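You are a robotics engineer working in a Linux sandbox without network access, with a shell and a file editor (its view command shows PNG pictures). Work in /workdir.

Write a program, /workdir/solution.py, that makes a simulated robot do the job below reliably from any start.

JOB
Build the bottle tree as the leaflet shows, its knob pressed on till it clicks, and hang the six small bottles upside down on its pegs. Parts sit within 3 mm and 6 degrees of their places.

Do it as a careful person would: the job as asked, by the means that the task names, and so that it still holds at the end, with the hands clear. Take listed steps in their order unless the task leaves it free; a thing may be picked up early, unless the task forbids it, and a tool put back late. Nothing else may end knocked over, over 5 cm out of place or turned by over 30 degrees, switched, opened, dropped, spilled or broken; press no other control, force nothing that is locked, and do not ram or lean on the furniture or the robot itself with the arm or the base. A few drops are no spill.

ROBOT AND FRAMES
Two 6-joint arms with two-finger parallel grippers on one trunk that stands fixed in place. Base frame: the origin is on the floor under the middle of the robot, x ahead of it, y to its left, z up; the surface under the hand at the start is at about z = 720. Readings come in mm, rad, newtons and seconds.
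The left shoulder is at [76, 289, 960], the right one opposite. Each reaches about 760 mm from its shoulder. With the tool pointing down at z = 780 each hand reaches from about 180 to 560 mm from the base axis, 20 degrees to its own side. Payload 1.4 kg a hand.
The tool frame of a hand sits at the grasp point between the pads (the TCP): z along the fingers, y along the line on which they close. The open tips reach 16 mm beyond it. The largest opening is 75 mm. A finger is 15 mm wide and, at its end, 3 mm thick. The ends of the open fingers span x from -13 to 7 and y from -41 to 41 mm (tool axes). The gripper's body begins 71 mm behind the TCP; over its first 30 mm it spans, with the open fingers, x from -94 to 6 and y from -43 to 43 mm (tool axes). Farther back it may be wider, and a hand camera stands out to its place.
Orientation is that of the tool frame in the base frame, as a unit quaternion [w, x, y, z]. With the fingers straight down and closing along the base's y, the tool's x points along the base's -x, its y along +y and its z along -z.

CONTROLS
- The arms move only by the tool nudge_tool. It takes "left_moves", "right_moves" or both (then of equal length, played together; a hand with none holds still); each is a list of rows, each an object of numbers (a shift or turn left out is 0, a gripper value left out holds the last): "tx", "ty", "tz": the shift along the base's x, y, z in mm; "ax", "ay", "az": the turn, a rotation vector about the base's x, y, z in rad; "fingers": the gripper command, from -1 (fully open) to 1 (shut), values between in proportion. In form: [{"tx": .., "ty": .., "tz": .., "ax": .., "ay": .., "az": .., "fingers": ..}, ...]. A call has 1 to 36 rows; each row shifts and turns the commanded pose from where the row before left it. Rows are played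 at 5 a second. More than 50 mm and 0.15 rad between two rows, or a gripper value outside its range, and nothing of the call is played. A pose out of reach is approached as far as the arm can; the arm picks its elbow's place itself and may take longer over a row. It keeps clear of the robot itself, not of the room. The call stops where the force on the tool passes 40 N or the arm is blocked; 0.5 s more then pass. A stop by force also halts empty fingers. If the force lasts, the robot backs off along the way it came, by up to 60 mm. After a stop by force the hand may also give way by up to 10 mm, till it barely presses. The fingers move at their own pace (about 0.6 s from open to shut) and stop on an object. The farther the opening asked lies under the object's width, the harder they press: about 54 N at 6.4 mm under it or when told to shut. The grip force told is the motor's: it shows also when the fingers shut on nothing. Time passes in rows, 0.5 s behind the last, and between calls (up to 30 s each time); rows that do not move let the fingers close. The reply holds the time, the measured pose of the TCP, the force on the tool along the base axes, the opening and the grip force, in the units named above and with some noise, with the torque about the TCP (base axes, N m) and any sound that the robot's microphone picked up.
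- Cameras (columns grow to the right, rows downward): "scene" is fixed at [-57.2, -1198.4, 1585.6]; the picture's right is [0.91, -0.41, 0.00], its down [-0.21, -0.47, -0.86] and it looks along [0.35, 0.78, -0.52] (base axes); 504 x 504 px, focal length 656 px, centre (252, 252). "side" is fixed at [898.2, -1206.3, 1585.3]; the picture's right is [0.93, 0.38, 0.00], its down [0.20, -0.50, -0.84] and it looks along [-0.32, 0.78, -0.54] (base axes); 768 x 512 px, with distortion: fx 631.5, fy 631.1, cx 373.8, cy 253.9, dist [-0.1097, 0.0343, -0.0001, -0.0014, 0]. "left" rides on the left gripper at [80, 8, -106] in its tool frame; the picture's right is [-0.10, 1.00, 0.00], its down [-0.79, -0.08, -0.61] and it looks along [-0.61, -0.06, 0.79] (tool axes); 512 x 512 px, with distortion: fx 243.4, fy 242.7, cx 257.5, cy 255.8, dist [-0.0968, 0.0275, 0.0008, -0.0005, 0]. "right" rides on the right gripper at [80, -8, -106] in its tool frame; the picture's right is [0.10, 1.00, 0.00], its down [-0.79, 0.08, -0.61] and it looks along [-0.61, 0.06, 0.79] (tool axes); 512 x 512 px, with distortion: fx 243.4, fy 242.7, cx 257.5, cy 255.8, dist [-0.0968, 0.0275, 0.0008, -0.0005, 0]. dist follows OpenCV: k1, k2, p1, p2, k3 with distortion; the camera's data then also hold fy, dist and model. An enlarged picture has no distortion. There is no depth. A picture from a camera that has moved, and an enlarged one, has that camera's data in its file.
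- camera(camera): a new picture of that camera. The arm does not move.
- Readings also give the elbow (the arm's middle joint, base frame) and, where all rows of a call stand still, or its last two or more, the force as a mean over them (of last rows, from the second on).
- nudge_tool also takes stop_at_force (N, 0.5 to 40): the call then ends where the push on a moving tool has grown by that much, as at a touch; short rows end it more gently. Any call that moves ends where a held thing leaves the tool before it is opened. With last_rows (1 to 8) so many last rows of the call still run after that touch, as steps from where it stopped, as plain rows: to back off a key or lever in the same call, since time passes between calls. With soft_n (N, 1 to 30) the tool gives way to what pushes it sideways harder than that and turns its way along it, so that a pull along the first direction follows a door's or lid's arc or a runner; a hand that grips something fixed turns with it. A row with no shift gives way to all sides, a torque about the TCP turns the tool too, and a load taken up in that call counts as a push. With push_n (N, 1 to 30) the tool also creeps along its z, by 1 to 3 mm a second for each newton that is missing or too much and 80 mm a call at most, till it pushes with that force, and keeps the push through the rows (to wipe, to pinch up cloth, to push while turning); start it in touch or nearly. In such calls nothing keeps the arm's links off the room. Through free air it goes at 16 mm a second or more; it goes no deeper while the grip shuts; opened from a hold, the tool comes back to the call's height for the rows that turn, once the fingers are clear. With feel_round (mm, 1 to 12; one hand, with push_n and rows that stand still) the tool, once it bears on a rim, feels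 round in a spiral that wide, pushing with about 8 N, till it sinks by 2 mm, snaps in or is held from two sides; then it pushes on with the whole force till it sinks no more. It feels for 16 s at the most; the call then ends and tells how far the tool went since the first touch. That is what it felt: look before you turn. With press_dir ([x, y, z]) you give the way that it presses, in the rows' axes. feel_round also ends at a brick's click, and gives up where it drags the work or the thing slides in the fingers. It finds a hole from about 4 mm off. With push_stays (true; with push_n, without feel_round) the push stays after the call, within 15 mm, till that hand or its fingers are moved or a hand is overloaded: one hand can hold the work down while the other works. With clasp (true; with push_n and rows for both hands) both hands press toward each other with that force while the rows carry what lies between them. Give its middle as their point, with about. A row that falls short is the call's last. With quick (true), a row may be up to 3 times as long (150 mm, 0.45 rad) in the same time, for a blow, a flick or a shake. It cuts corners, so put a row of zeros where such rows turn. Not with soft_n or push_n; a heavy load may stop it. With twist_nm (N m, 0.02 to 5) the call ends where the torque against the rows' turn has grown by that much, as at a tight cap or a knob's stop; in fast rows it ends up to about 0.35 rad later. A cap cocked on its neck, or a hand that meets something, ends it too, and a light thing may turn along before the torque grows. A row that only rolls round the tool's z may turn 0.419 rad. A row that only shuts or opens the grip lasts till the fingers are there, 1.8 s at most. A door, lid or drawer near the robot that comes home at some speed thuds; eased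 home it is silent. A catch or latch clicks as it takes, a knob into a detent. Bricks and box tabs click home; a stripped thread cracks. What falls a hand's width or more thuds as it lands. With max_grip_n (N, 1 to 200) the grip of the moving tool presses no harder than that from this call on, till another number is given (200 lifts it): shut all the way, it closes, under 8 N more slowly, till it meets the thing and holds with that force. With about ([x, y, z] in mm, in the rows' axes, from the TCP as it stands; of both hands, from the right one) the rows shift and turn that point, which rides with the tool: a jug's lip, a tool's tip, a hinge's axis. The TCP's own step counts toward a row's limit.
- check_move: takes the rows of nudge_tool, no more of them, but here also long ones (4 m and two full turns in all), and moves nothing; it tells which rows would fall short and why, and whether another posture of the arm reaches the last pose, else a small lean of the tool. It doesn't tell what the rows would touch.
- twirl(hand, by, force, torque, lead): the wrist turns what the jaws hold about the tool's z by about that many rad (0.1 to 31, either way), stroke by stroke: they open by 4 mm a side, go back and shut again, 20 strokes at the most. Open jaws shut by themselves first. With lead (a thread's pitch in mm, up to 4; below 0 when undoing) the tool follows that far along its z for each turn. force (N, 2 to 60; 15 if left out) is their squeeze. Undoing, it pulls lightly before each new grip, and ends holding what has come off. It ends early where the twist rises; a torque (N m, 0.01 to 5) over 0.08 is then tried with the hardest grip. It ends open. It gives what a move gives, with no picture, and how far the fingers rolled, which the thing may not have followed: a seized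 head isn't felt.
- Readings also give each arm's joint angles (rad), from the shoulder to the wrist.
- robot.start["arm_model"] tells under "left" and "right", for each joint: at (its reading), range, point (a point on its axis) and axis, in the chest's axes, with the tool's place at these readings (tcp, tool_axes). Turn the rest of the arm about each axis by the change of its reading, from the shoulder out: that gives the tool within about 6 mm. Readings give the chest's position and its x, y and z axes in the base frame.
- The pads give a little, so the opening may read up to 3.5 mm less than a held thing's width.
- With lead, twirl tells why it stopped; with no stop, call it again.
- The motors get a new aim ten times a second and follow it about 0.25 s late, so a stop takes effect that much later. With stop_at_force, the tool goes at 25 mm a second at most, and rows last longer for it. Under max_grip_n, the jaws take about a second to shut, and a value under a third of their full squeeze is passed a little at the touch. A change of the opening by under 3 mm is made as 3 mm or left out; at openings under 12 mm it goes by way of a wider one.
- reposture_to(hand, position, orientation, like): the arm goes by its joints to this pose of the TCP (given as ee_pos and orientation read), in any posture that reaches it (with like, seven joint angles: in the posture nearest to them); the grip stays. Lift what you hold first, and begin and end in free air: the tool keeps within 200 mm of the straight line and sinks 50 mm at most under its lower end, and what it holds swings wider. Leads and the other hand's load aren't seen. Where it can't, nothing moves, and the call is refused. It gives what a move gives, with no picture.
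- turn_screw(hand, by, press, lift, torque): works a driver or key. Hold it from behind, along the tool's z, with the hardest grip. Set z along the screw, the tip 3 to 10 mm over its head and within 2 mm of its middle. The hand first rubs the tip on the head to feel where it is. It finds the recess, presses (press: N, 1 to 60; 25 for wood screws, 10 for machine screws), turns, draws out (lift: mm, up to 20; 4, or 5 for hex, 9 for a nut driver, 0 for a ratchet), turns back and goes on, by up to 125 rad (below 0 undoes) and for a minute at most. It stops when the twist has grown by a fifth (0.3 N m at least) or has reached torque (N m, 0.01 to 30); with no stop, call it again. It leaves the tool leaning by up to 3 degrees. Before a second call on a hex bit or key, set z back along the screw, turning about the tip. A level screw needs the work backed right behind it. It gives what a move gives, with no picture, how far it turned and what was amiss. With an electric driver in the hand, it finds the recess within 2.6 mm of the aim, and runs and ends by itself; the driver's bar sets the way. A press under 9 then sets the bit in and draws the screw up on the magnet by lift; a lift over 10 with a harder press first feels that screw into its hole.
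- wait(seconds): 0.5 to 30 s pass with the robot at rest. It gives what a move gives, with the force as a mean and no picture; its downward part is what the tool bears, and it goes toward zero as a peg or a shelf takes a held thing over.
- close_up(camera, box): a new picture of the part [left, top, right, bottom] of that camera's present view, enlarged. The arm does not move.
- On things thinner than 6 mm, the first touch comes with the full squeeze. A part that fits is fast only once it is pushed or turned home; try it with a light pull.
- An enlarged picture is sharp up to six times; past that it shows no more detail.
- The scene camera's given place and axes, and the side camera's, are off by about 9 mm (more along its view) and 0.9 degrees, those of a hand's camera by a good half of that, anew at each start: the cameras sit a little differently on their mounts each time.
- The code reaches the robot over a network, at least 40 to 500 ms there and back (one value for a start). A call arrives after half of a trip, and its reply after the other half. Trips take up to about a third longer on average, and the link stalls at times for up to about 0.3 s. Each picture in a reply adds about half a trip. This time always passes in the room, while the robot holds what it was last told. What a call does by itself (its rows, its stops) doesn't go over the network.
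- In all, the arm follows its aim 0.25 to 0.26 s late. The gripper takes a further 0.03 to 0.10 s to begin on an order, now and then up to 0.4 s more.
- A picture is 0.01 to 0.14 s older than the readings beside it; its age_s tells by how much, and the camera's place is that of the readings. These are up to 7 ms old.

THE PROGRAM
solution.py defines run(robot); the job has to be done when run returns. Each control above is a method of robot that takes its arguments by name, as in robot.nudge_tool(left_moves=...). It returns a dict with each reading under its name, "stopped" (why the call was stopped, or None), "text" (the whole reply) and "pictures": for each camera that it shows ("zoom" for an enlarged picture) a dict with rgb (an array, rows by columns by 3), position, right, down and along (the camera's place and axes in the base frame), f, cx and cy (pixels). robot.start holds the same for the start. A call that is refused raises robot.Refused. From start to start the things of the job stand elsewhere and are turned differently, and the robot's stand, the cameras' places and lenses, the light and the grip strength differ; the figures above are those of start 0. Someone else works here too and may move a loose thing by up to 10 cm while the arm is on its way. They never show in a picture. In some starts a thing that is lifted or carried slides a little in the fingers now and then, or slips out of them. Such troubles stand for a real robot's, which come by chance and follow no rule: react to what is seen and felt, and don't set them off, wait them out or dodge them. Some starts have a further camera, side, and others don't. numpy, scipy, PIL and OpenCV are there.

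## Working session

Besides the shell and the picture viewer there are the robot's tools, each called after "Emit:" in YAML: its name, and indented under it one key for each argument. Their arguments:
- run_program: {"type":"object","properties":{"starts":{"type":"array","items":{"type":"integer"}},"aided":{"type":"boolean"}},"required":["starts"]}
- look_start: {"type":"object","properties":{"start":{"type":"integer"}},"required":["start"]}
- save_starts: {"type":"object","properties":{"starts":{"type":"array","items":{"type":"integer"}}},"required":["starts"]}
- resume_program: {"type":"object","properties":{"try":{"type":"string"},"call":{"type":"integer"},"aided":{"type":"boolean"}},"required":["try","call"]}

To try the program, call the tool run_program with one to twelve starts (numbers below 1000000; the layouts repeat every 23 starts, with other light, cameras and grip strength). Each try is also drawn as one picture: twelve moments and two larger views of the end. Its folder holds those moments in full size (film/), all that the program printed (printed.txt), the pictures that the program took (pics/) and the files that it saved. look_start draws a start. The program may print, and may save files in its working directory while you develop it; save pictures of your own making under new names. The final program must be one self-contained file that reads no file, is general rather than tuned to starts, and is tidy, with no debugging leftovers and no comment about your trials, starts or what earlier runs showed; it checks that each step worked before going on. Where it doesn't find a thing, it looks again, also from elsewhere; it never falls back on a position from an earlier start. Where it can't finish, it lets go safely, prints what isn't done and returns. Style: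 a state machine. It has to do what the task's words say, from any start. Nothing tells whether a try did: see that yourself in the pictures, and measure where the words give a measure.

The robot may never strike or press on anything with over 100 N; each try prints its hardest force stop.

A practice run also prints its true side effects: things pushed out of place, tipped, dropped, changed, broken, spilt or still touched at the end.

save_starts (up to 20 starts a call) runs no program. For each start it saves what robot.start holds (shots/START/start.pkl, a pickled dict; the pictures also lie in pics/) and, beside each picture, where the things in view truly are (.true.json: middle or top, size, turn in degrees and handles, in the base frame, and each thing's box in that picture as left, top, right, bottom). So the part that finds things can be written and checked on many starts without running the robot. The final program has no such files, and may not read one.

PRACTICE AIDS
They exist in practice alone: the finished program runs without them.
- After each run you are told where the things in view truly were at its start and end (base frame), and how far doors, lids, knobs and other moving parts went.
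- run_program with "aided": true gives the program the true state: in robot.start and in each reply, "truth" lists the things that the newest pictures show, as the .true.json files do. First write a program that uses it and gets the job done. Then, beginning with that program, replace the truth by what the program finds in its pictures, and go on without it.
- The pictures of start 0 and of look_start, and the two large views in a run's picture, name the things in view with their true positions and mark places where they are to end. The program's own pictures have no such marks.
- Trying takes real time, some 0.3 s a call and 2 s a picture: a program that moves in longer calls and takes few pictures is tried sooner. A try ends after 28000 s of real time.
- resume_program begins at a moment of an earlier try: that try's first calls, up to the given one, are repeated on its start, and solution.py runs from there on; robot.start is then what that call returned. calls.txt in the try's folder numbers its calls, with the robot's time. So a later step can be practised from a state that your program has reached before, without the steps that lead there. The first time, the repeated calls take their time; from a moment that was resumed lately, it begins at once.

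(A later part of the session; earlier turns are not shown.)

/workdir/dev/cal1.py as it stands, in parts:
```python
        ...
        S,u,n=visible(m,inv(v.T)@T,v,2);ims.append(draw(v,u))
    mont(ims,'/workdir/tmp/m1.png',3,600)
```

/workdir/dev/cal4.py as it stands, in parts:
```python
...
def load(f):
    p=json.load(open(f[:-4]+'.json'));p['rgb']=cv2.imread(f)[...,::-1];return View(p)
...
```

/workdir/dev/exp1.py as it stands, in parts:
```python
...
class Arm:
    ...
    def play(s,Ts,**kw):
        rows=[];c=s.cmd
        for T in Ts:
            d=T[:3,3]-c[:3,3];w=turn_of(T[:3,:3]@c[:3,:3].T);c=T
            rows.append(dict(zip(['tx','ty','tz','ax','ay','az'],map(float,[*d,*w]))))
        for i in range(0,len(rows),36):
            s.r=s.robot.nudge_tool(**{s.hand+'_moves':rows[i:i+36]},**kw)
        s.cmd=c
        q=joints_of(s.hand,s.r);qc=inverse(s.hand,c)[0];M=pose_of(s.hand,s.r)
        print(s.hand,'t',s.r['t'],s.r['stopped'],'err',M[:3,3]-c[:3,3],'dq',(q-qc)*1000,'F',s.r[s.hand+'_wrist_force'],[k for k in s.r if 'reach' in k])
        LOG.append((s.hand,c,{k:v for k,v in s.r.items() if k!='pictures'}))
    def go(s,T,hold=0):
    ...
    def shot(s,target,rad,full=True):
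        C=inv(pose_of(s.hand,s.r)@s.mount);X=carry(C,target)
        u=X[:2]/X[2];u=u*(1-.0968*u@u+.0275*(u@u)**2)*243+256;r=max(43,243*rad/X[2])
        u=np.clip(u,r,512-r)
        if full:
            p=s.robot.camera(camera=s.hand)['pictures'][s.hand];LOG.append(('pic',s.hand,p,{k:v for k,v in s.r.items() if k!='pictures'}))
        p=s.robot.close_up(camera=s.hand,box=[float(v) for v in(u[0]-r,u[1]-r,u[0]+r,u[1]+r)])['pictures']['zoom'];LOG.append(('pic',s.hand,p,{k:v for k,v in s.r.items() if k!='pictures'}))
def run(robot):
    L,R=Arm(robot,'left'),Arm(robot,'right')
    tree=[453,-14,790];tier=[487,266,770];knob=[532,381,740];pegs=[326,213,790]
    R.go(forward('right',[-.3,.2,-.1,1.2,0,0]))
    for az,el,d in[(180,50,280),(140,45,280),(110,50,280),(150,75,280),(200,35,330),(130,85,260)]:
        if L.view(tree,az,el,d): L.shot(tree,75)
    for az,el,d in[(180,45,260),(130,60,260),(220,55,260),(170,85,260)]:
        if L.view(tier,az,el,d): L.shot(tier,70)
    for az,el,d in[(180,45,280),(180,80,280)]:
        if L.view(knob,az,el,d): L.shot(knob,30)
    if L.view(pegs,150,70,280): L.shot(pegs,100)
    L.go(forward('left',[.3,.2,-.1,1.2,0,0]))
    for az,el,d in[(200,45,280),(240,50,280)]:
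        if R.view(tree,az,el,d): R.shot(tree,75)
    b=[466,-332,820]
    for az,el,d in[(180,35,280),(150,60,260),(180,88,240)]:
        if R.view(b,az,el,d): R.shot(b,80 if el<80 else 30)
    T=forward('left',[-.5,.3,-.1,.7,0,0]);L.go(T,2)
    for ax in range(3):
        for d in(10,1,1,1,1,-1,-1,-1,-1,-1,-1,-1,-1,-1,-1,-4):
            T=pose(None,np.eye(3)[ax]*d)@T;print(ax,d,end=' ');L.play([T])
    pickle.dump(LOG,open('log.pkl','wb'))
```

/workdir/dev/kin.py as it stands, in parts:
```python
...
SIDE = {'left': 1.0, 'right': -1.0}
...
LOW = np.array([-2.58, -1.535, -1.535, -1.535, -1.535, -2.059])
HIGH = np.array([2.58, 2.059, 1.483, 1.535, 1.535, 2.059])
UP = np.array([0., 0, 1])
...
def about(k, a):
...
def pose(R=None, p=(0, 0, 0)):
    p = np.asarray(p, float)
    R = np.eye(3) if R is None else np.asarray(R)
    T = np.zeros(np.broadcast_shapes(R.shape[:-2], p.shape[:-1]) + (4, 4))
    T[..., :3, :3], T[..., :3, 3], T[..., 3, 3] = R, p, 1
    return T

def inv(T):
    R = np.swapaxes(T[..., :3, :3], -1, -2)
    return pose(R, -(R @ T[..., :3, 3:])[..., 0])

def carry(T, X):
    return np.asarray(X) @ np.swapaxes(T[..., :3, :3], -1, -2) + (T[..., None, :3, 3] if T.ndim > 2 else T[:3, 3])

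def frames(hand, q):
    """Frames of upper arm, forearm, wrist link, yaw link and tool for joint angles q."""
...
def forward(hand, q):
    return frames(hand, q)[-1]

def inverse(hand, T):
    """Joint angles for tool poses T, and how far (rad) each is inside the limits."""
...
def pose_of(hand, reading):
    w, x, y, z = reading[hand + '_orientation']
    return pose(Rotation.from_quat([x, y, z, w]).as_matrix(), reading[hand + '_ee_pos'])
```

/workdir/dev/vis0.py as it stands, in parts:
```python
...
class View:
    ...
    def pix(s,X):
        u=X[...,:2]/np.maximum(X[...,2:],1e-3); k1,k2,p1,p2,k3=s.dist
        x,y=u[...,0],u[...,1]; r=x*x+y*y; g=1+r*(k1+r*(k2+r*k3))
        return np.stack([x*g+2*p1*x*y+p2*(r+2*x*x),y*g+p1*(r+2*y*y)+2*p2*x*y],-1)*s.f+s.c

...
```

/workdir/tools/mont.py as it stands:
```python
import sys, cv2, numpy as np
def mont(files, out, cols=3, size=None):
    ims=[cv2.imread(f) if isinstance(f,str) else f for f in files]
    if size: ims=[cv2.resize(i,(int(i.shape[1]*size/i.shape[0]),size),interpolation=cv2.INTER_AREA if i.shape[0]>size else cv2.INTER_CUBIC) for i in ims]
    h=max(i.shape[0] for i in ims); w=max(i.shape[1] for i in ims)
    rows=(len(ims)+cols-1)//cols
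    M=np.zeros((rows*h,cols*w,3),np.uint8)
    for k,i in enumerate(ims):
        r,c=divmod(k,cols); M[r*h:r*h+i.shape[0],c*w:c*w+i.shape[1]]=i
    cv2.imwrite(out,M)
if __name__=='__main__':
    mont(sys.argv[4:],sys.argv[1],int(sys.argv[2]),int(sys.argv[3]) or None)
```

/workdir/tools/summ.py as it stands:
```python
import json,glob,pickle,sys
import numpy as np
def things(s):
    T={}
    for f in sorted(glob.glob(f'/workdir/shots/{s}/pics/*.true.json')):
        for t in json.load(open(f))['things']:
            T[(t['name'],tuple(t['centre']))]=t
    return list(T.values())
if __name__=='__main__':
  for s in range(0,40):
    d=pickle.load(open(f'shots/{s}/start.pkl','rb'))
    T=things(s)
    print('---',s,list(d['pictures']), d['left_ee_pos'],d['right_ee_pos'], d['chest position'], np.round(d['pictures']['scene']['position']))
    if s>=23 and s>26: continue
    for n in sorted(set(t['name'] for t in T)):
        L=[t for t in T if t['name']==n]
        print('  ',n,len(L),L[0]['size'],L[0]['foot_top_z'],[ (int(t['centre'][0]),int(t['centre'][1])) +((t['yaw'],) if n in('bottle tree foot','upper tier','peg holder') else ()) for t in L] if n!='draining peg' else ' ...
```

Emit:
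run_program:
  starts: [0]

```text
start 0: the program ran to its end; ended at 64 s after 29 calls; force stops 0; side effects: none; picture: runs/007_start0/film.png
truly, at the start (base frame, mm): bottle tree foot middle [429.0, -71.0, 785.0], turned -94.0 degrees; upper tier middle [678.0, 439.0, 768.0], turned 0.0 degrees; draining peg middle [327.0, 248.0, 785.0], turned -89.0 degrees; small sauce bottle middle [641.0, -126.0, 800.0], turned 43.0 degrees; draining peg middle [377.0, 249.0, 785.0], turned -89.0 degrees; small sauce bottle middle [473.0, -391.0, 800.0], turned 170.0 degrees; draining peg middle [328.0, 198.0, 785.0], turned -89.0 degrees; small sauce bottle middle [674.0, -347.0, 800.0], turned 139.0 degrees; draining peg middle [378.0, 199.0, 785.0], turned -89.0 degrees; small sauce bottle middle [395.0, -287.0, 800.0], turned 154.0 degrees; draining peg middle [329.0, 148.0, 785.0], turned -89.0 degrees; small sauce bottle middle [489.0, -278.0, 800.0], turned -141.0 degrees; draining peg middle [379.0, 149.0, 785.0], turned -89.0 degrees; small sauce bottle middle [618.0, -531.0, 800.0], turned 17.0 degrees; top knob middle [648.0, 152.0, 738.0], turned 50.0 degrees; peg holder middle [353.0, 199.0, 740.0], turned -89.0 degrees
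truly, at the end (base frame, mm): bottle tree foot middle [429.0, -71.0, 785.0], turned -94.0 degrees; upper tier middle [678.0, 439.0, 768.0], turned 0.0 degrees; draining peg middle [327.0, 248.0, 785.0], turned -89.0 degrees; small sauce bottle middle [641.0, -126.0, 800.0], turned 43.0 degrees; draining peg middle [377.0, 249.0, 785.0], turned -89.0 degrees; small sauce bottle middle [473.0, -391.0, 800.0], turned 170.0 degrees; draining peg middle [328.0, 198.0, 785.0], turned -89.0 degrees; small sauce bottle middle [674.0, -347.0, 800.0], turned 139.0 degrees; draining peg middle [378.0, 199.0, 785.0], turned -89.0 degrees; small sauce bottle middle [395.0, -287.0, 800.0], turned 154.0 degrees; draining peg middle [329.0, 148.0, 785.0], turned -89.0 degrees; small sauce bottle middle [489.0, -278.0, 800.0], turned -141.0 degrees; draining peg middle [379.0, 149.0, 785.0], turned -89.0 degrees; small sauce bottle middle [618.0, -531.0, 800.0], turned 17.0 degrees; top knob middle [648.0, 152.0, 738.0], turned 50.0 degrees; peg holder middle [353.0, 199.0, 740.0], turned -89.0 degrees
right t 3.2 None err [-3.075  2.669 -6.566] dq [  6.     22.     -0.796  22.    -14.204  19.   ] F [4.0, -0.7, 2.3] []
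1 1 0.9607983991913935
left t 10.4 None err [ -4.757   1.936 -18.389] dq [ -8.752  25.466  20.171  15.742  12.556 -14.854] F [-1.4, -0.9, -2.5] []
1 -1 -0.9999699346268731
left t 19.4 None err [-9.297 -5.186 -3.928] dq [ -7.537 -20.562  25.402  15.718 -16.258  18.593] F [-4.8, 0.3, -4.3] []
0 1 0.999984372709701
left t 26.1 None err [8.101 1.534 4.191] dq [ -7.123  19.869 -22.234 -18.605  18.612  13.918] F [4.0, -0.8, 3.8] []
0 -1 -0.999957555944171
left t 36.3 None err [-1.982 -2.28  14.045] dq [ -6.66  -21.909 -18.433  28.783   9.168 -14.04 ] F [-0.3, -0.7, 2.7] []
2 1 0.9998336999591574
left t 43.2 None err [ 2.013  7.312 14.342] dq [ 10.751 -16.561 -16.004  12.276  17.729   6.965] F [-0.5, -0.3, 2.0] []
left t 47.5 None err [ 4.8 -0.1  1.8] dq [ 10.894  25.529 -13.212 -39.114 -24.542 -16.   ] F [6.9, -1.1, 0.9] []
right t 52.9 None err [ 7.  -5.6 -4.8] dq [ -8.778  19.945 -17.098  32.357 -15.574 -16.   ] F [4.4, -1.1, 0.9] []
every row is in reach
every row is in reach
right hand would fall short: row 7, 8, 9, 10, 11, 12, 13, 14, 15, 16, 17, 18, 19, 20, 21, 22, 23, 24, 25, 26, 27, 28, 29, 30, 31 (row 7: joint 4 at its end (1 is at the shoulder); short by 12.0 mm and 0.017 rad; no clear posture reaches the last pose from here; it does with the tool turned by [-0.471, 0.227, 0.0] rad about the base axes)
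right hand would fall short: row 2, 3, 4, 5, 6, 7, 8, 9, 10, 11, 12, 13, 14, 15, 16, 17, 18, 19, 20, 21, 22, 23, 24, 25, 26, 27, 28, 29, 30, 31, 32, 33, 34, 35, 36 (row 2: joint 5 at its end (1 is at the shoulder); short by 11.0 mm and 0.0 rad; no clear posture reaches the last pose from here)
1 57.8 0.0 40.9
0.5 59.5 18.9 0.0
0 60.8 37.1 0.0
-0.5 62.2 56.0 0.0
-1 63.6 74.9 0.0
```

```bash
cd /workdir; d=$(ls -d runs/* | tail -1); cat > dev/grip.py <<E
from cal1 import *
LOG=pickle.load(open('/workdir/$d/log.pkl','rb'));ims=[]
for l,ax in zip([l for l in LOG if l[0]=='pic'],(1,1,0,0,2)):
    v=View(l[2]);T=inv(v.T)@pose_of('left',l[3]);im=cv2.resize(((v.rgb[...,::-1]/255)**.55*255).astype(np.uint8),None,fx=2,fy=2,interpolation=cv2.INTER_CUBIC)
    a,b=[k for k in range(3) if k!=ax];off=np.zeros(3);off[ax]={0:-44,1:0,2:-71}[ax]
    for i in range(-260,140,20):
        for j in range(-260,140,20):
            X=off.copy();X[a]=i;X[b]=j;u=(v.pix(carry(T,X))*2).astype(int)
            cv2.circle(im,tuple(u.tolist()),2,(0,255,255) if i%100==0 or j%100==0 else (0,0,255),-1)
            if i%100==0 and j%100==0: cv2.putText(im,f"{'xyz'[a]}{i} {'xyz'[b]}{j}",tuple(u.tolist()),0,.6,(255,255,0),2)
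    ims.append(im[:,256:1280])
mont(ims,'/workdir/tmp/m1.png',3,800)
E
python3 dev/grip.py
```

```text
(no output)
```

View /workdir/tmp/m1.png

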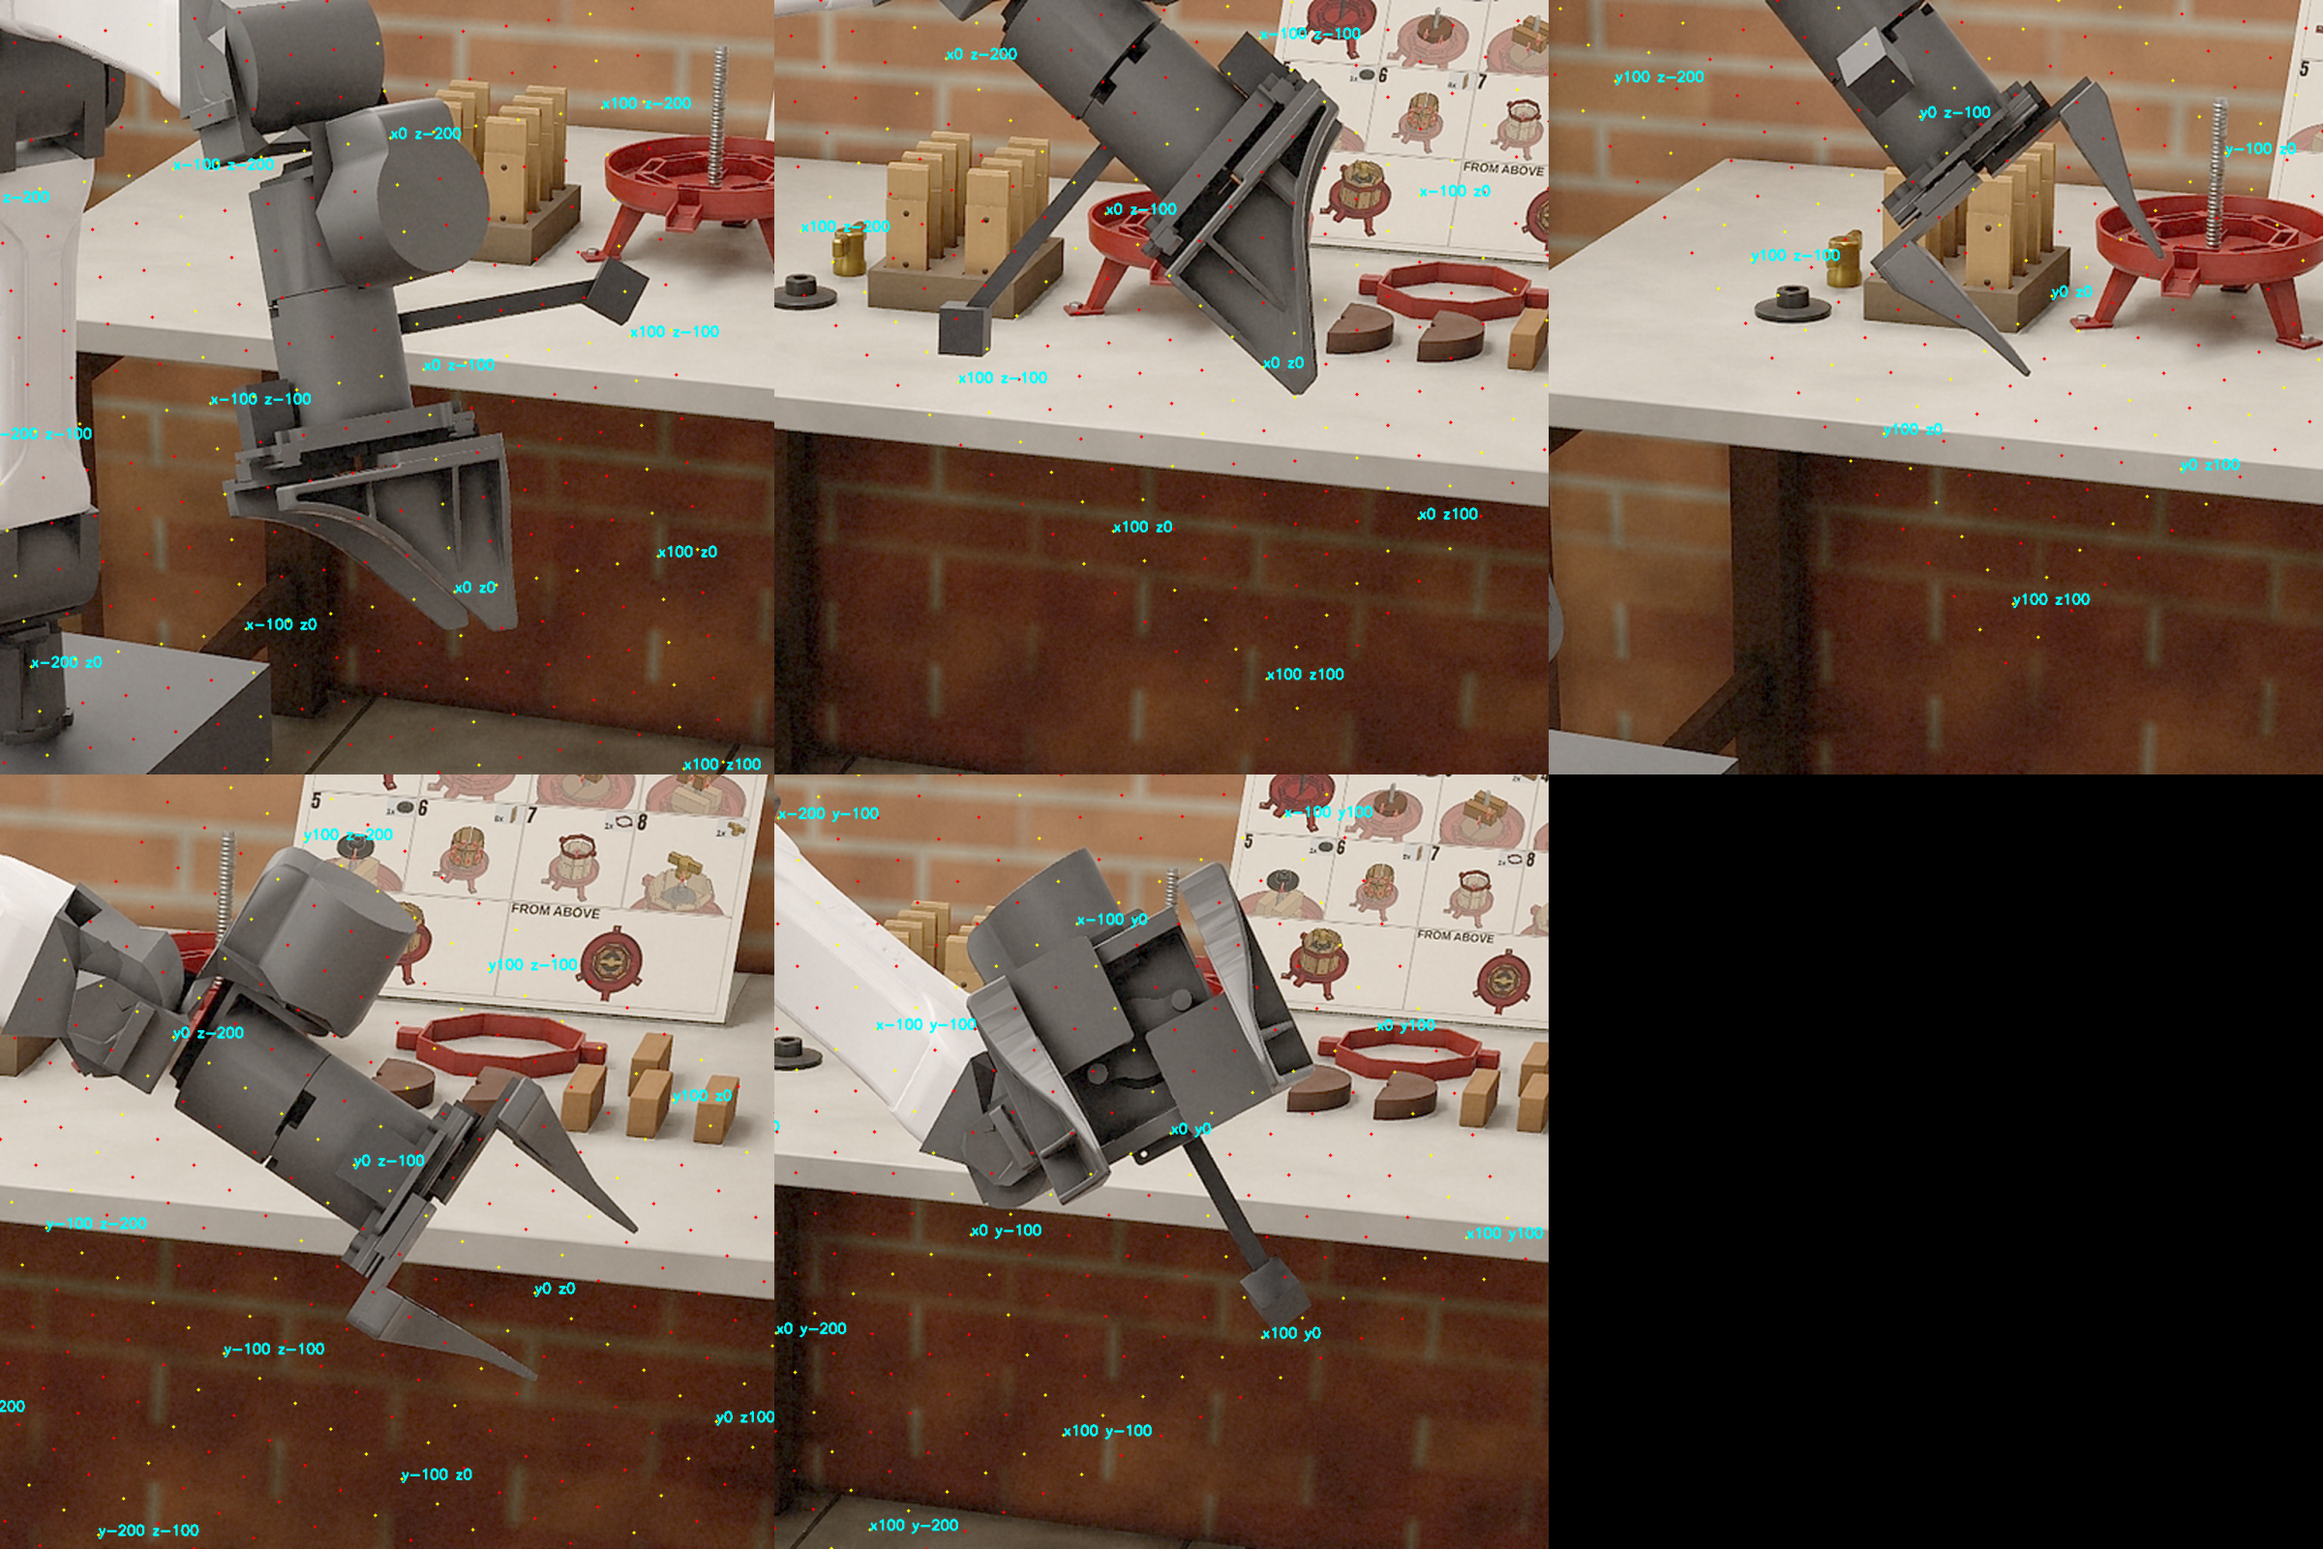

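```bash
cd /workdir
cat > dev/col.py <<'E'
from kin import *
TABLE=720.
TILT=np.radians(38)
def hand_balls(hand,width):
    h=width/2;B=[]
    for s in(-1,1):
        for x,z,y,r in[(1,12,1.5,4.5),(3,3,2,4),(-5,3,2,4),(3,-7,3,4.5),(-5,-7,3,4.5),(-13,-7,3,4.5),(1,-18,5,6),(-11,-18,5,6),(-23,-18,5,6),
                       (0,-30,8,7),(-17,-30,8,7),(-34,-30,8,7),(-2,-43,12,9),(-20,-43,12,9),(-38,-43,12,9),(-54,-43,12,8),
                       (-4,-57,18,12),(-24,-57,18,12),(-44,-57,18,12),(-64,-57,18,12),(-84,-59,18,12)]:
            B.append((x,s*(h+y),z,r))
    for x in(-6,-31,-57,-82):
        for y in(-31,0,31): B.append((x,y,-78,15))
    for z in(-108,-135,-162,-182): B.append((-44,0,z,31))
    B.append((-80,0,-100,14))
    for x in(-5,15,35,55,70): B.append((x,x*.09*SIDE[hand],-120,7))
    B.append((88,8*SIDE[hand],-117,17))
    return np.array(B,float)
LINK_BALLS=[np.array(b,float) for b in(
    [(0,0,0,45),(0,0,65,38),(0,0,130,38),(0,0,200,38),(0,0,264,45)],
    [(0,0,50,45),(50,0,60,35),(100,0,60,33),(150,0,60,33),(195,0,60,35),(245,0,60,43)],
    [(35,0,55,28),(74,0,50,33),(74,0,72,33)])]
def arm_balls(hand,q,width,extra=None):
    F=frames(hand,q);H=hand_balls(hand,width)
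    if extra is not None: H=np.r_[H,extra]
    P=[carry(T,b[:,:3]) for T,b in zip(F[:3]+F[4:],LINK_BALLS+[H])]
    return np.concatenate(P,-2),np.concatenate([b[:,3] for b in LINK_BALLS+[H]])
def cyl(T,r,z0,z1): return np.r_[carry(T,[0,0,(z0+z1)/2]),T[:3,2],r,(z1-z0)/2]
def gap_cyl(P,C):
    C=np.asarray(C,np.float32);o=C[0,:3].copy();P=P.astype(np.float32)-o;c=C[:,:3]-o;a=C[:,3:6]
    h=P@a.T-(c*a).sum(1);d=(P*P).sum(-1)[...,None]-2*P@c.T+(c*c).sum(1)
    r=np.sqrt(np.maximum(d-h*h,0))-C[:,6];h=np.abs(h)-C[:,7]
    return (np.minimum(np.maximum(h,r),0)+np.hypot(np.maximum(h,0),np.maximum(r,0))).min(-1)
def gap_box(P,T,half):
    d=np.abs((P-T[:3,3])@T[:3,:3])-half
    return np.minimum(d.max(-1),0)+np.linalg.norm(np.maximum(d,0),axis=-1)
def clearance(P,r,C,boxes=()):
    d=np.minimum(P[...,2]-TABLE,gap_cyl(P,C))
    for b in boxes: d=np.minimum(d,gap_box(P,*b))
    return (d-r).min(-1)
def bottle_cyls(T): return [cyl(T,26.5,0,82),cyl(T,21,82,98),cyl(T,14,98,160)]
def socket(Tf,k):
    return Tf@pose(about(2,(k%3)*2*np.pi/3+(k//3)*np.pi/3))@pose(about(1,TILT),[48.5,0,73.3 if k<3 else 176])
def tree_cyls(Tf):
    return [cyl(Tf,130,0,22),cyl(Tf,24,0,195),cyl(Tf,20,195,231)]+[cyl(socket(Tf,k),13.5,-45,0) for k in range(6)]
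FLIP=pose(about(0,np.pi))
def hung(Tf,k): return socket(Tf,k)@pose(None,[0,0,160])@FLIP
def grasp(angle,g,roll):
    """tool pose in part frame; angle: from tool z to part +z, towards tool +x"""
    return pose(about(2,roll)@about(1,-np.asarray(angle)),UP*g)
STAND=(pose(None,[0,0,860]),np.array([135,420,60]))
E
cat > dev/reach1.py <<'E'
import sys; sys.path[:0]=['/workdir/dev','/workdir/tools']
from col import *
from summ import things
def layout(s):
    T=things(s);g=lambda n:[t for t in T if t['name']==n];P=lambda t,y=0:pose(about(2,np.radians(t['yaw']+y)),[*t['centre'][:2],720])
    return dict(foot=P(g('bottle tree foot')[0],30),holder=P(g('peg holder')[0]),bottles=[P(t) for t in g('small sauce bottle')],tier=P(g('upper tier')[0],-30),knob=P(g('top knob')[0]))
def ok(hand,Ts,C,boxes,width,m=8,room=.1):
    good=np.ones(Ts[0].shape[:-2],bool)
    for T in Ts:
        q,r=inverse(hand,T);good&=r>room
        if good.any():
            P,rad=arm_balls(hand,q[good],width);good[good]=clearance(P,rad,C,boxes)>m
    return good
roll=np.radians(np.arange(0,360,10))[None]
up=lambda d:pose(None,[0,0,d])
if __name__=='__main__':
  for s in range(23):
    L=layout(s);Tf=L['foot'];line=f'{s:2d} {Tf[0,3]:4.0f},{Tf[1,3]:4.0f} '
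    be=np.arange(-60,91,15);G=grasp(np.radians(be)[:,None],15,roll)
    for k in range(6):
        C=tree_cyls(Tf)+sum([bottle_cyls(b) for b in L['bottles']],[])+[cyl(socket(Tf,j),7.5,0,87) for j in range(3 if k<3 else 6) if j!=k]
        P=socket(Tf,k)@up(87)@FLIP;az=np.degrees(np.arctan2(-P[1,2],-P[0,2]));line+=f'|{az:4.0f} '
        for h in SIDE:
            g=ok(h,[P@G,P@up(-50)@G],C,[STAND],30).any(1);line+=''.join((h[0] if b<0 else h[0].upper()) if x else '.' for x,b in zip(g,be))+' '
    print(line)
E
time python3 dev/reach1.py
```

```text
 0  429, -71 | -64 ........... ........... |  56 ........... ........... | 176 ........... ........... |  -4 ........... ........... | 116 ........... ........... |-124 ........... ........... 
 1  547, -56 | 120 ........... ........... |-120 ........... ........... |  -0 ........... ........... | 180 ........... ........... | -60 ........... ........... |  60 ........... ........... 
 2  586, -46 |-162 ........... ........... | -42 ........... ........... |  78 ........... ........... |-102 ........... ........... |  18 ........... ........... | 138 ........... ........... 
 3  486, -38 | -46 ........... ........... |  74 ........... ........... |-166 ........... ........... |  14 ........... ........... | 134 ........... ........... |-106 ........... ........... 
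 4  453, -14 |-149 ........... ........... | -29 ........... ........... |  91 ........... ........... | -89 ........... ........... |  31 ........... ........... | 151 ........... ........... 
 5  427,   4 | -75 ........... ........... |  45 ........... ........... | 165 ........... ........... | -15 ........... ........... | 105 ........... ........... |-135 ........... ........... 
 6  501,  58 | 117 ........... ........... |-123 ........... ........... |  -3 ........... ........... | 177 ........... ........... | -63 ........... ........... |  57 ........... ........... 
 7  470, -71 | -44 ........... ........... |  76 ........... ........... |-164 ........... ........... |  16 ........... ........... | 136 ........... ........... |-104 ........... ........... 
 8  537,-128 | -63 ........... ........... |  57 ........... ........... | 177 ........... ........... |  -3 ........... ........... | 117 ........... ........... |-123 ........... ........... 
 9  398, 158 | -53 ........... ........... |  67 ........... ........... |-173 ........... ........... |   7 ........... ........... | 127 ........... ........... |-113 ........... ........... 
10  447,-109 |  25 ........... ........... | 145 ........... ........... | -95 ........... ........... |  85 ........... ........... |-155 ........... ........... | -35 ........... ........... 
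11  598, -88 | 116 ........... ........... |-124 ........... ........... |  -4 ........... ........... | 176 ........... ........... | -64 ........... ........... |  56 ........... ........... 
12  500, -49 | -63 ........... ........... |  57 ........... ........... | 177 ........... ........... |  -3 ........... ........... | 117 ........... ........... |-123 ........... ........... 
13  485,-162 |-141 ........... ........... | -21 ........... ........... |  99 ........... ........... | -81 ........... ........... |  39 ........... ........... | 159 ........... ........... 
14  413,   3 |  31 ........... ........... | 151 ........... ........... | -89 ........... ........... |  91 ........... ........... |-149 ........... ........... | -29 ........... ........... 
15  519,   8 |  25 ........... ........... | 145 ........... ........... | -95 ........... ........... |  85 ........... ........... |-155 ........... ........... | -35 ........... ........... 
16  477, -14 | -63 ........... ........... |  57 ........... ........... | 177 ........... ........... |  -3 ........... ........... | 117 ........... ........... |-123 ........... ........... 
17  388, -39 |-149 ........... ........... | -29 ........... ........... |  91 ........... ........... | -89 ........... ........... |  31 ........... ........... | 151 ........... ........... 
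18  564, -50 |  27 ........... ........... | 147 ........... ........... | -93 ........... ........... |  87 ........... ........... |-153 ........... ........... | -33 ........... ........... 
19  461, -38 | -61 ........... ........... |  59 ........... ........... | 179 ........... ........... |  -1 ........... ........... | 119 ........... ........... |-121 ........... ........... 
20  539,-102 | -74 ........... ........... |  46 ........... ........... | 166 ........... ........... | -14 ........... ........... | 106 ........... ........... |-134 ........... ........... 
21  523, -14 | -53 ........... ........... |  67 ........... ........... |-173 ........... ........... |   7 ........... ........... | 127 ........... ........... |-113 ........... ........... 
22  468,  64 | 116 ........... ........... |-124 ........... ........... |  -4 ........... ........... | 176 ........... ........... | -64 ........... ........... |  56 ........... ........... 
real	0m1.867s
user	0m1.703s
sys	0m0.318s
```

```bash
cd /workdir; sed -i 's/np.array(\[135,420,60\])/np.array([135,420,35])/' dev/col.py; time python3 dev/reach1.py
```

```text
 0  429, -71 | -64 ........... ...r.RRRRR. |  56 ..l...LLLLL ........RRR | 176 llllLLLLLLL rrrrRRRRRRR |  -4 ..........L .........RR | 116 llllLLLLLL. r.....RRRRR |-124 ........LLL rrrrRRRRRR. 
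 1  547, -56 | 120 .lllLLLLLL. ......RRRR. |-120 ........LL. .rrrRRRRRR. |  -0 ........... ........... | 180 llllLLLLLLL rrrrRRRRRRR | -60 ........... .......RRRR |  60 .......LLLL ..........R 
 2  586, -46 |-162 ..llLLLLLLL rrrrRRRRRR. | -42 ........... .........RR |  78 ......LLLLL ..........R |-102 ..........L rrrrRRRRRRR |  18 ........... ........... | 138 llllLLLLLL. rrr...RRRRR 
 3  486, -38 | -46 ........... .......RRR. |  74 ..llLLLLLLL .........RR |-166 ..llLLLLLLL .rrrRRRRRR. |  14 .........LL ..........R | 134 llllLLLLLL. rr....RRRRR |-106 .........LL rrrrRRRRRRR 
 4  453, -14 |-149 ..llLLLLLL. rrrrRRRRR.. | -29 ........... .......RRRR |  91 ..llLLLLLLL ........RRR | -89 .........LL rrrrRRRRRRR |  31 ........LLL ..........R | 151 llllLLLLLL. rrrr.RRRRRR 
 5  427,   4 | -75 .........LL ...rRRRRRR. |  45 .l....LLLLL .........R. | 165 llllLLLLLL. ...rRRRRRR. | -15 ..........L ........RRR | 105 llllLLLLLLL ........RRR |-135 ll....LLLLL rrrrRRRRR.. 
 6  501,  58 | 117 llllLLLLLLL ........RRR |-123 ..l...LLLLL rrrrRRRRRR. |  -3 .........LL ........... | 177 llllLLLLLLL rrrrRRRRRRR | -63 ..........L rr.....RRRR |  57 l......LLLL ........... 
 7  470, -71 | -44 ........... .......RRRR |  76 ..llLLLLLLL ........RRR |-164 ..llLLLLLLL rrrrRRRRRR. |  16 .........LL ..........R | 136 llllLLLLL.. rrr..RRRRRR |-104 .........LL rrrrRRRRRRR 
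 8  537,-128 | -63 ........... .......RRRR |  57 .......LLLL .........RR | 177 llllLLLLLLL rrrrRRRRRR. |  -3 ........... ..........R | 117 llllLLLLLL. rr....RRRRR |-123 .........LL rrrrRRRRRRR 
 9  398, 158 | -53 .......LLLL ......RRRRR |  67 .lll.LLLLL. ........... |-173 llllLLLLLL. .rrrRRRRRRR |   7 ........LLL ..........R | 127 llllLLLLLL. .........RR |-113 ll....LLLLL rrrrRRRRRR. 
10  447,-109 |  25 ........LLL .........R. | 145 llllLLLLLL. ..rrRRRRRR. | -95 .........LL ...rRRRRRR. |  85 llllLLLLLLL ........RRR |-155 ll....LLLLL rrrrRRRRR.. | -35 ........... ........RRR 
11  598, -88 | 116 .lllLLLLLL. .......RRR. |-124 ........LL. .rrrRRRRRR. |  -4 ........... ........... | 176 llllLLLLLLL rrrrRRRRRRR | -64 ........... ........RRR |  56 .........LL ........... 
12  500, -49 | -63 ........... ......RRRRR |  57 .......LLLL .........RR | 177 llllLLLLLLL rrrrRRRRRRR |  -3 ..........L ..........R | 117 llllLLLLLLL r......RRRR |-123 ........LLL rrrrRRRRRRR 
13  485,-162 |-141 .......LLLL rrrrRRRRRR. | -21 ........... ........RRR |  99 llllLLLLLLL ..r...RRRR. | -81 ........... rrr...RRRRR |  39 ........LLL .........RR | 159 llllLLLLLLL rrrrRRRRRRR 
14  413,   3 |  31 .......LLLL .........R. | 151 llllLLLLL.. ...rRRRRRR. | -89 ........LLL ..rrRRRRRR. |  91 llllLLLLLLL ........RRR |-149 llll.LLLLLL rrrrRRRRRR. | -29 ..........L ........RRR 
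15  519,   8 |  25 .........LL ........... | 145 llllLLLLL.. ..rrRRRRRRR | -95 ........LLL ..rrRRRRRRR |  85 llll.LLLLLL ..........R |-155 llllLLLLLLL rrrrRRRRRR. | -35 ........... .........RR 
16  477, -14 | -63 ........... ......RRRR. |  57 ..l...LLLLL .........R. | 177 llllLLLLLLL rrrrRRRRRRR |  -3 ..........L ..........R | 117 llllLLLLLLL r......RRRR |-123 .......LLLL rrrrRRRRRR. 
17  388, -39 |-149 ...lLLLLLL. rrrrRRRRR.. | -29 .........L. .r....RRRRR |  91 .lllLLLLLLL .......RRRR | -89 .........LL rrrrRRRRRRR |  31 .......LLLL .........RR | 151 llllLLLLLL. rrrr.RRRRRR 
18  564, -50 |  27 .........LL ........... | 147 llllLLLLLL. ..rrRRRRRRR | -93 ..........L ...rRRRRRRR |  87 lll...LLLLL .........RR |-153 lll...LLLLL rrrrRRRRR.. | -33 ........... .........RR 
19  461, -38 | -61 ........... ......RRRR. |  59 ..ll..LLLLL .........RR | 179 llllLLLLLLL rrrrRRRRRRR |  -1 ..........L .........RR | 119 llllLLLLLL. r......RRRR |-121 ........LLL rrrrRRRRRR. 
20  539,-102 | -74 ........... ......RRRRR |  46 ........LLL ........... | 166 llllLLLLLLL rrrrRRRRRRR | -14 ........... ..........R | 106 llllLLLLLLL .......RRRR |-134 ........LLL rrrrRRRRRR. 
21  523, -14 | -53 ........... .......RRRR |  67 ......LLLLL ..........R |-173 llllLLLLLLL rrrrRRRRRR. |   7 ..........L ........... | 127 llllLLLLLL. r......RRRR |-113 ........LLL rrrrRRRRRRR 
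22  468,  64 | 116 llllLLLLLLL ........RRR |-124 .....LLLLL. rrrrRRRRR.. |  -4 .........LL .........RR | 176 llllLLLLLL. rrrrRRRRRRR | -64 .........LL rrr...RRRRR |  56 l......LLLL ........... 
real	0m3.568s
user	0m2.925s
sys	0m0.770s
```

```bash
cd /workdir; cat > dev/reach2.py <<'E'
from reach1 import *
ga=np.arange(-150,151,15)
print('gamma',ga)
f=lambda g:''.join('#' if x>2 else '+' if x else '.' for x in g.sum(1))
for g in(50,135):
    G=grasp(np.radians(ga)[:,None],g,roll);print('--- g',g,'pick by right')
    for p in[(300,-300),(400,-300),(500,-300),(600,-300),(700,-300),(780,-300)]:
        B=pose(None,[*p,720]);print(p,f(ok('right',[B@G,up(40)@B@G,B@G@up(-50)],[cyl(pose(),1,0,1)],[STAND],75)))
    for x in(330,400,480):
      print('tree',x)
      for az in range(-150,181,30):
        line=f'{az:5d} '
        for k in(0,3):
            Tf=pose(about(2,np.radians(az-20*k)),[x,0,720])
            C=tree_cyls(Tf)+[cyl(socket(Tf,j),7.5,0,87) for j in range(6) if j!=k]+sum([bottle_cyls(hung(Tf,j)) for j in range(3 if k<3 else 6) if j!=k],[])
            P=hung(Tf,k)
            line+=f(ok('right',[P@up(-15)@G,P@up(-100)@G],C,[STAND],65 if g<90 else 40))+'  '
        print(line)
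E
time python3 dev/reach2.py
```

```text
gamma [-150 -135 -120 -105  -90  -75  -60  -45  -30  -15    0   15   30   45
   60   75   90  105  120  135  150]
--- g 50 pick by right
(300, -300) ##+................##
(400, -300) ###................##
(500, -300) ###................##
(600, -300) ###................##
(700, -300) .##..................
(780, -300) .....................
tree 330
 -150 .....+########+......  ......#########+.....  
 -120 .......######........  ......#########......  
  -90 ........########+....  .....+####+#####+....  
  -60 ........++.#####+....  ....##++....######+..  
  -30 .............####....  .....+........####+..  
    0 ..............###+...  ...............###...  
   30 ...............+++...  ................##...  
   60 ................++...  ................##...  
   90 ...............##+...  ...............###...  
  120 .............####+...  ....+.........####...  
  150 ........+...###++....  ....++++....######...  
  180 ........+##.###++....  .....#####.######+...  
tree 400
 -150 .....+#########......  ......#########+.....  
 -120 ......+########+.....  ......##########.....  
  -90 ........#########....  .....#####.#####+....  
  -60 ............#####+...  ....+++.....+#####+..  
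  -30 ..............###+...  ..............####+..  
    0 ...............###...  ................##...  
   30 .................+...  .................#...  
   60 ................++...  .................#...  
   90 ...............###...  ................##+..  
  120 .............####+...  ....+.........####...  
  150 .........+.#####++...  ....++++....######...  
  180 ........+########....  .....+##########+....  
tree 480
 -150 ......#########......  ......#########......  
 -120 .....++#########.....  ......##########.....  
  -90 ........+########+...  .....####+.######+...  
  -60 .............####+...  ....++.......#####+..  
  -30 ...............###...  ...............###+..  
    0 .................#...  .................#...  
   30 .....................  .....................  
   60 .....................  .................+...  
   90 ...............+##...  ................##+..  
  120 .............+###+...  ..............####+..  
  150 ........++.######+...  ....++++....######...  
  180 ......++########+....  ......##########+....  
--- g 135 pick by right
(300, -300) ###..............####
(400, -300) ####.............####
(500, -300) ####.............+###
(600, -300) #####............++##
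(700, -300) .####................
(780, -300) ...##................
tree 330
 -150 ......+#+#####+......  .......+######.......  
 -120 ......+######+.......  ........######+......  
  -90 ........######+......  .......+######++.....  
  -60 ........+######......  ........#+.#####+....  
  -30 .......++...####.....  .............####....  
    0 .............#++.....  ..............###....  
   30 .....................  ...............##....  
   60 .....................  ...............##....  
   90 .............++......  ..............###....  
  120 ............##+......  .............####....  
  150 ...........###+......  ........+..#####+....  
  180 .........+.++#+......  .......+#######+.....  
tree 400
 -150 ......+########......  ........######+......  
 -120 ......+#######++.....  .......+######+......  
  -90 ........#######+.....  .......+#######+.....  
  -60 ........++#####+.....  ........+...####+....  
  -30 .............###.....  .............#+##....  
    0 ...............+.....  ...............##....  
   30 .....................  ................#....  
   60 ................+....  ...............+#....  
   90 ..............+++....  ...............##....  
  120 ............###+.....  .............####....  
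  150 .........#####++.....  ........++.####++....  
  180 ......+.+######++....  .......+#######+.....  
tree 480
 -150 ......#########......  ........#######......  
 -120 ......+#########.....  .......+######+......  
  -90 ........#######+.....  .......+#######++....  
  -60 ............####.....  .............###+....  
  -30 ..............##.....  ..............+++....  
    0 .....................  ................+....  
   30 .....................  ................+....  
   60 .....................  ................+....  
   90 ...............#+....  ...............++....  
  120 .............###+....  .............##++....  
  150 ........+######+.....  ........#+.####+.....  
  180 ......+.#######++....  .......+#######+.....  
real	0m1.963s
user	0m1.822s
sys	0m0.311s
```

```bash
cd /workdir
python3 - <<'E'
s=open('/workdir/dev/exp1.py').read()
s=s[:s.index('def run(robot)')].replace("        print(s.hand,'t'","        if s.r['stopped'] or VERB: print(s.hand,'t'")
s+='''
VERB=False
def truth(robot,name='bottle tree foot'):
    return [(t['centre'],t['yaw'],t['tilt']) for t in robot.camera(camera='scene')['truth'] if t['name']==name]
def run(robot):
    global VERB
    L,R=Arm(robot,'left'),Arm(robot,'right');rng=np.random.default_rng(1)
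    tree=np.array([477,-14,790.])
    for A,O in((L,R),(R,L)):
        O.go(forward(O.hand,[.6*SIDE[O.hand],.0,-.1,1.2,0,0]))
        Q=rng.uniform(LOW+.1,HIGH-.1,(600000,6));Q[:,0]=rng.uniform(-1.5,.3,len(Q))*SIDE[A.hand];T=forward(A.hand,Q);C=T@A.mount
        X=carry(inv(C),tree[None])[:,0];d=np.linalg.norm(X,axis=1)
        ok=(d>260)&(d<420)&(abs(X[:,0]/X[:,2])<.3)&(X[:,1]/X[:,2]<-.3)&(X[:,1]/X[:,2]>-.6)&(X[:,2]>0)&(T[:,2,3]>960)&(C[:,2,3]>960)&(T[:,0,3]>280)&(T[:,0,3]<650)&(C[:,0,3]>200)&(T[:,2,2]<.1)
        Q=Q[ok][:14];q=inverse(A.hand,A.cmd)[0];print(len(Q))
        while len(Q):
            k=np.abs(Q-q).sum(1).argmin();q=Q[k];Q=np.delete(Q,k,0)
            A.go(forward(A.hand,q),2);A.shot(tree,135,False)
    VERB=True
    R.go(forward('right',[.3,.0,-.1,1.2,0,0]))
    def rim(az,lift=0):
        e=np.array([np.cos(az),np.sin(az),0]);z=-(e*np.sin(.44)+UP*np.cos(.44));x=np.cross(UP,e)*SG;y=np.cross(z,x)
        return pose(np.stack([x,y,z],1)@about(1,TL),[477,-14,720]+e*128.5+UP*24-z*lift)
    global SG,TL
    best=[]
    for SG in(1,-1):
        for TL in np.radians(np.arange(-45,46,15)):
            best.append((min(inverse('right',rim(a,l))[1] for a in np.radians([150,180,210]) for l in(0,80)),SG,TL))
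    print(sorted(best)[-4:]);_,SG,TL=max(best)
    a0,a1=np.radians([150,210])
    for rep in range(2):
        robot.nudge_tool(right_moves=[dict(fingers=0)])
        R.go(rim(a0,80),1);R.play([rim(a0,l) for l in(60,40,25,15,8,8,8)],stop_at_force=15)
        r=robot.nudge_tool(right_moves=[dict(fingers=1)]);print(r['right_gripper_width'],r['right_grip_force'],r['right_ee_pos'],r['right_wrist_force'])
        robot.close_up(camera='right',box=[150,120,360,330]);print(truth(robot))
        for a in np.linspace(a0,a1,13)[1:].reshape(2,6):
            R.play([rim(b,8) for b in a]);print(truth(robot))
        r=robot.nudge_tool(right_moves=[dict(fingers=0)]);R.play([rim(a1,l) for l in(20,50,80)]);print(truth(robot))
    pickle.dump(LOG,open('log.pkl','wb'))
'''
open('/workdir/solution.py','w').write(open('/workdir/dev/kin.py').read()+s)
E
```

```text
(no output)
```

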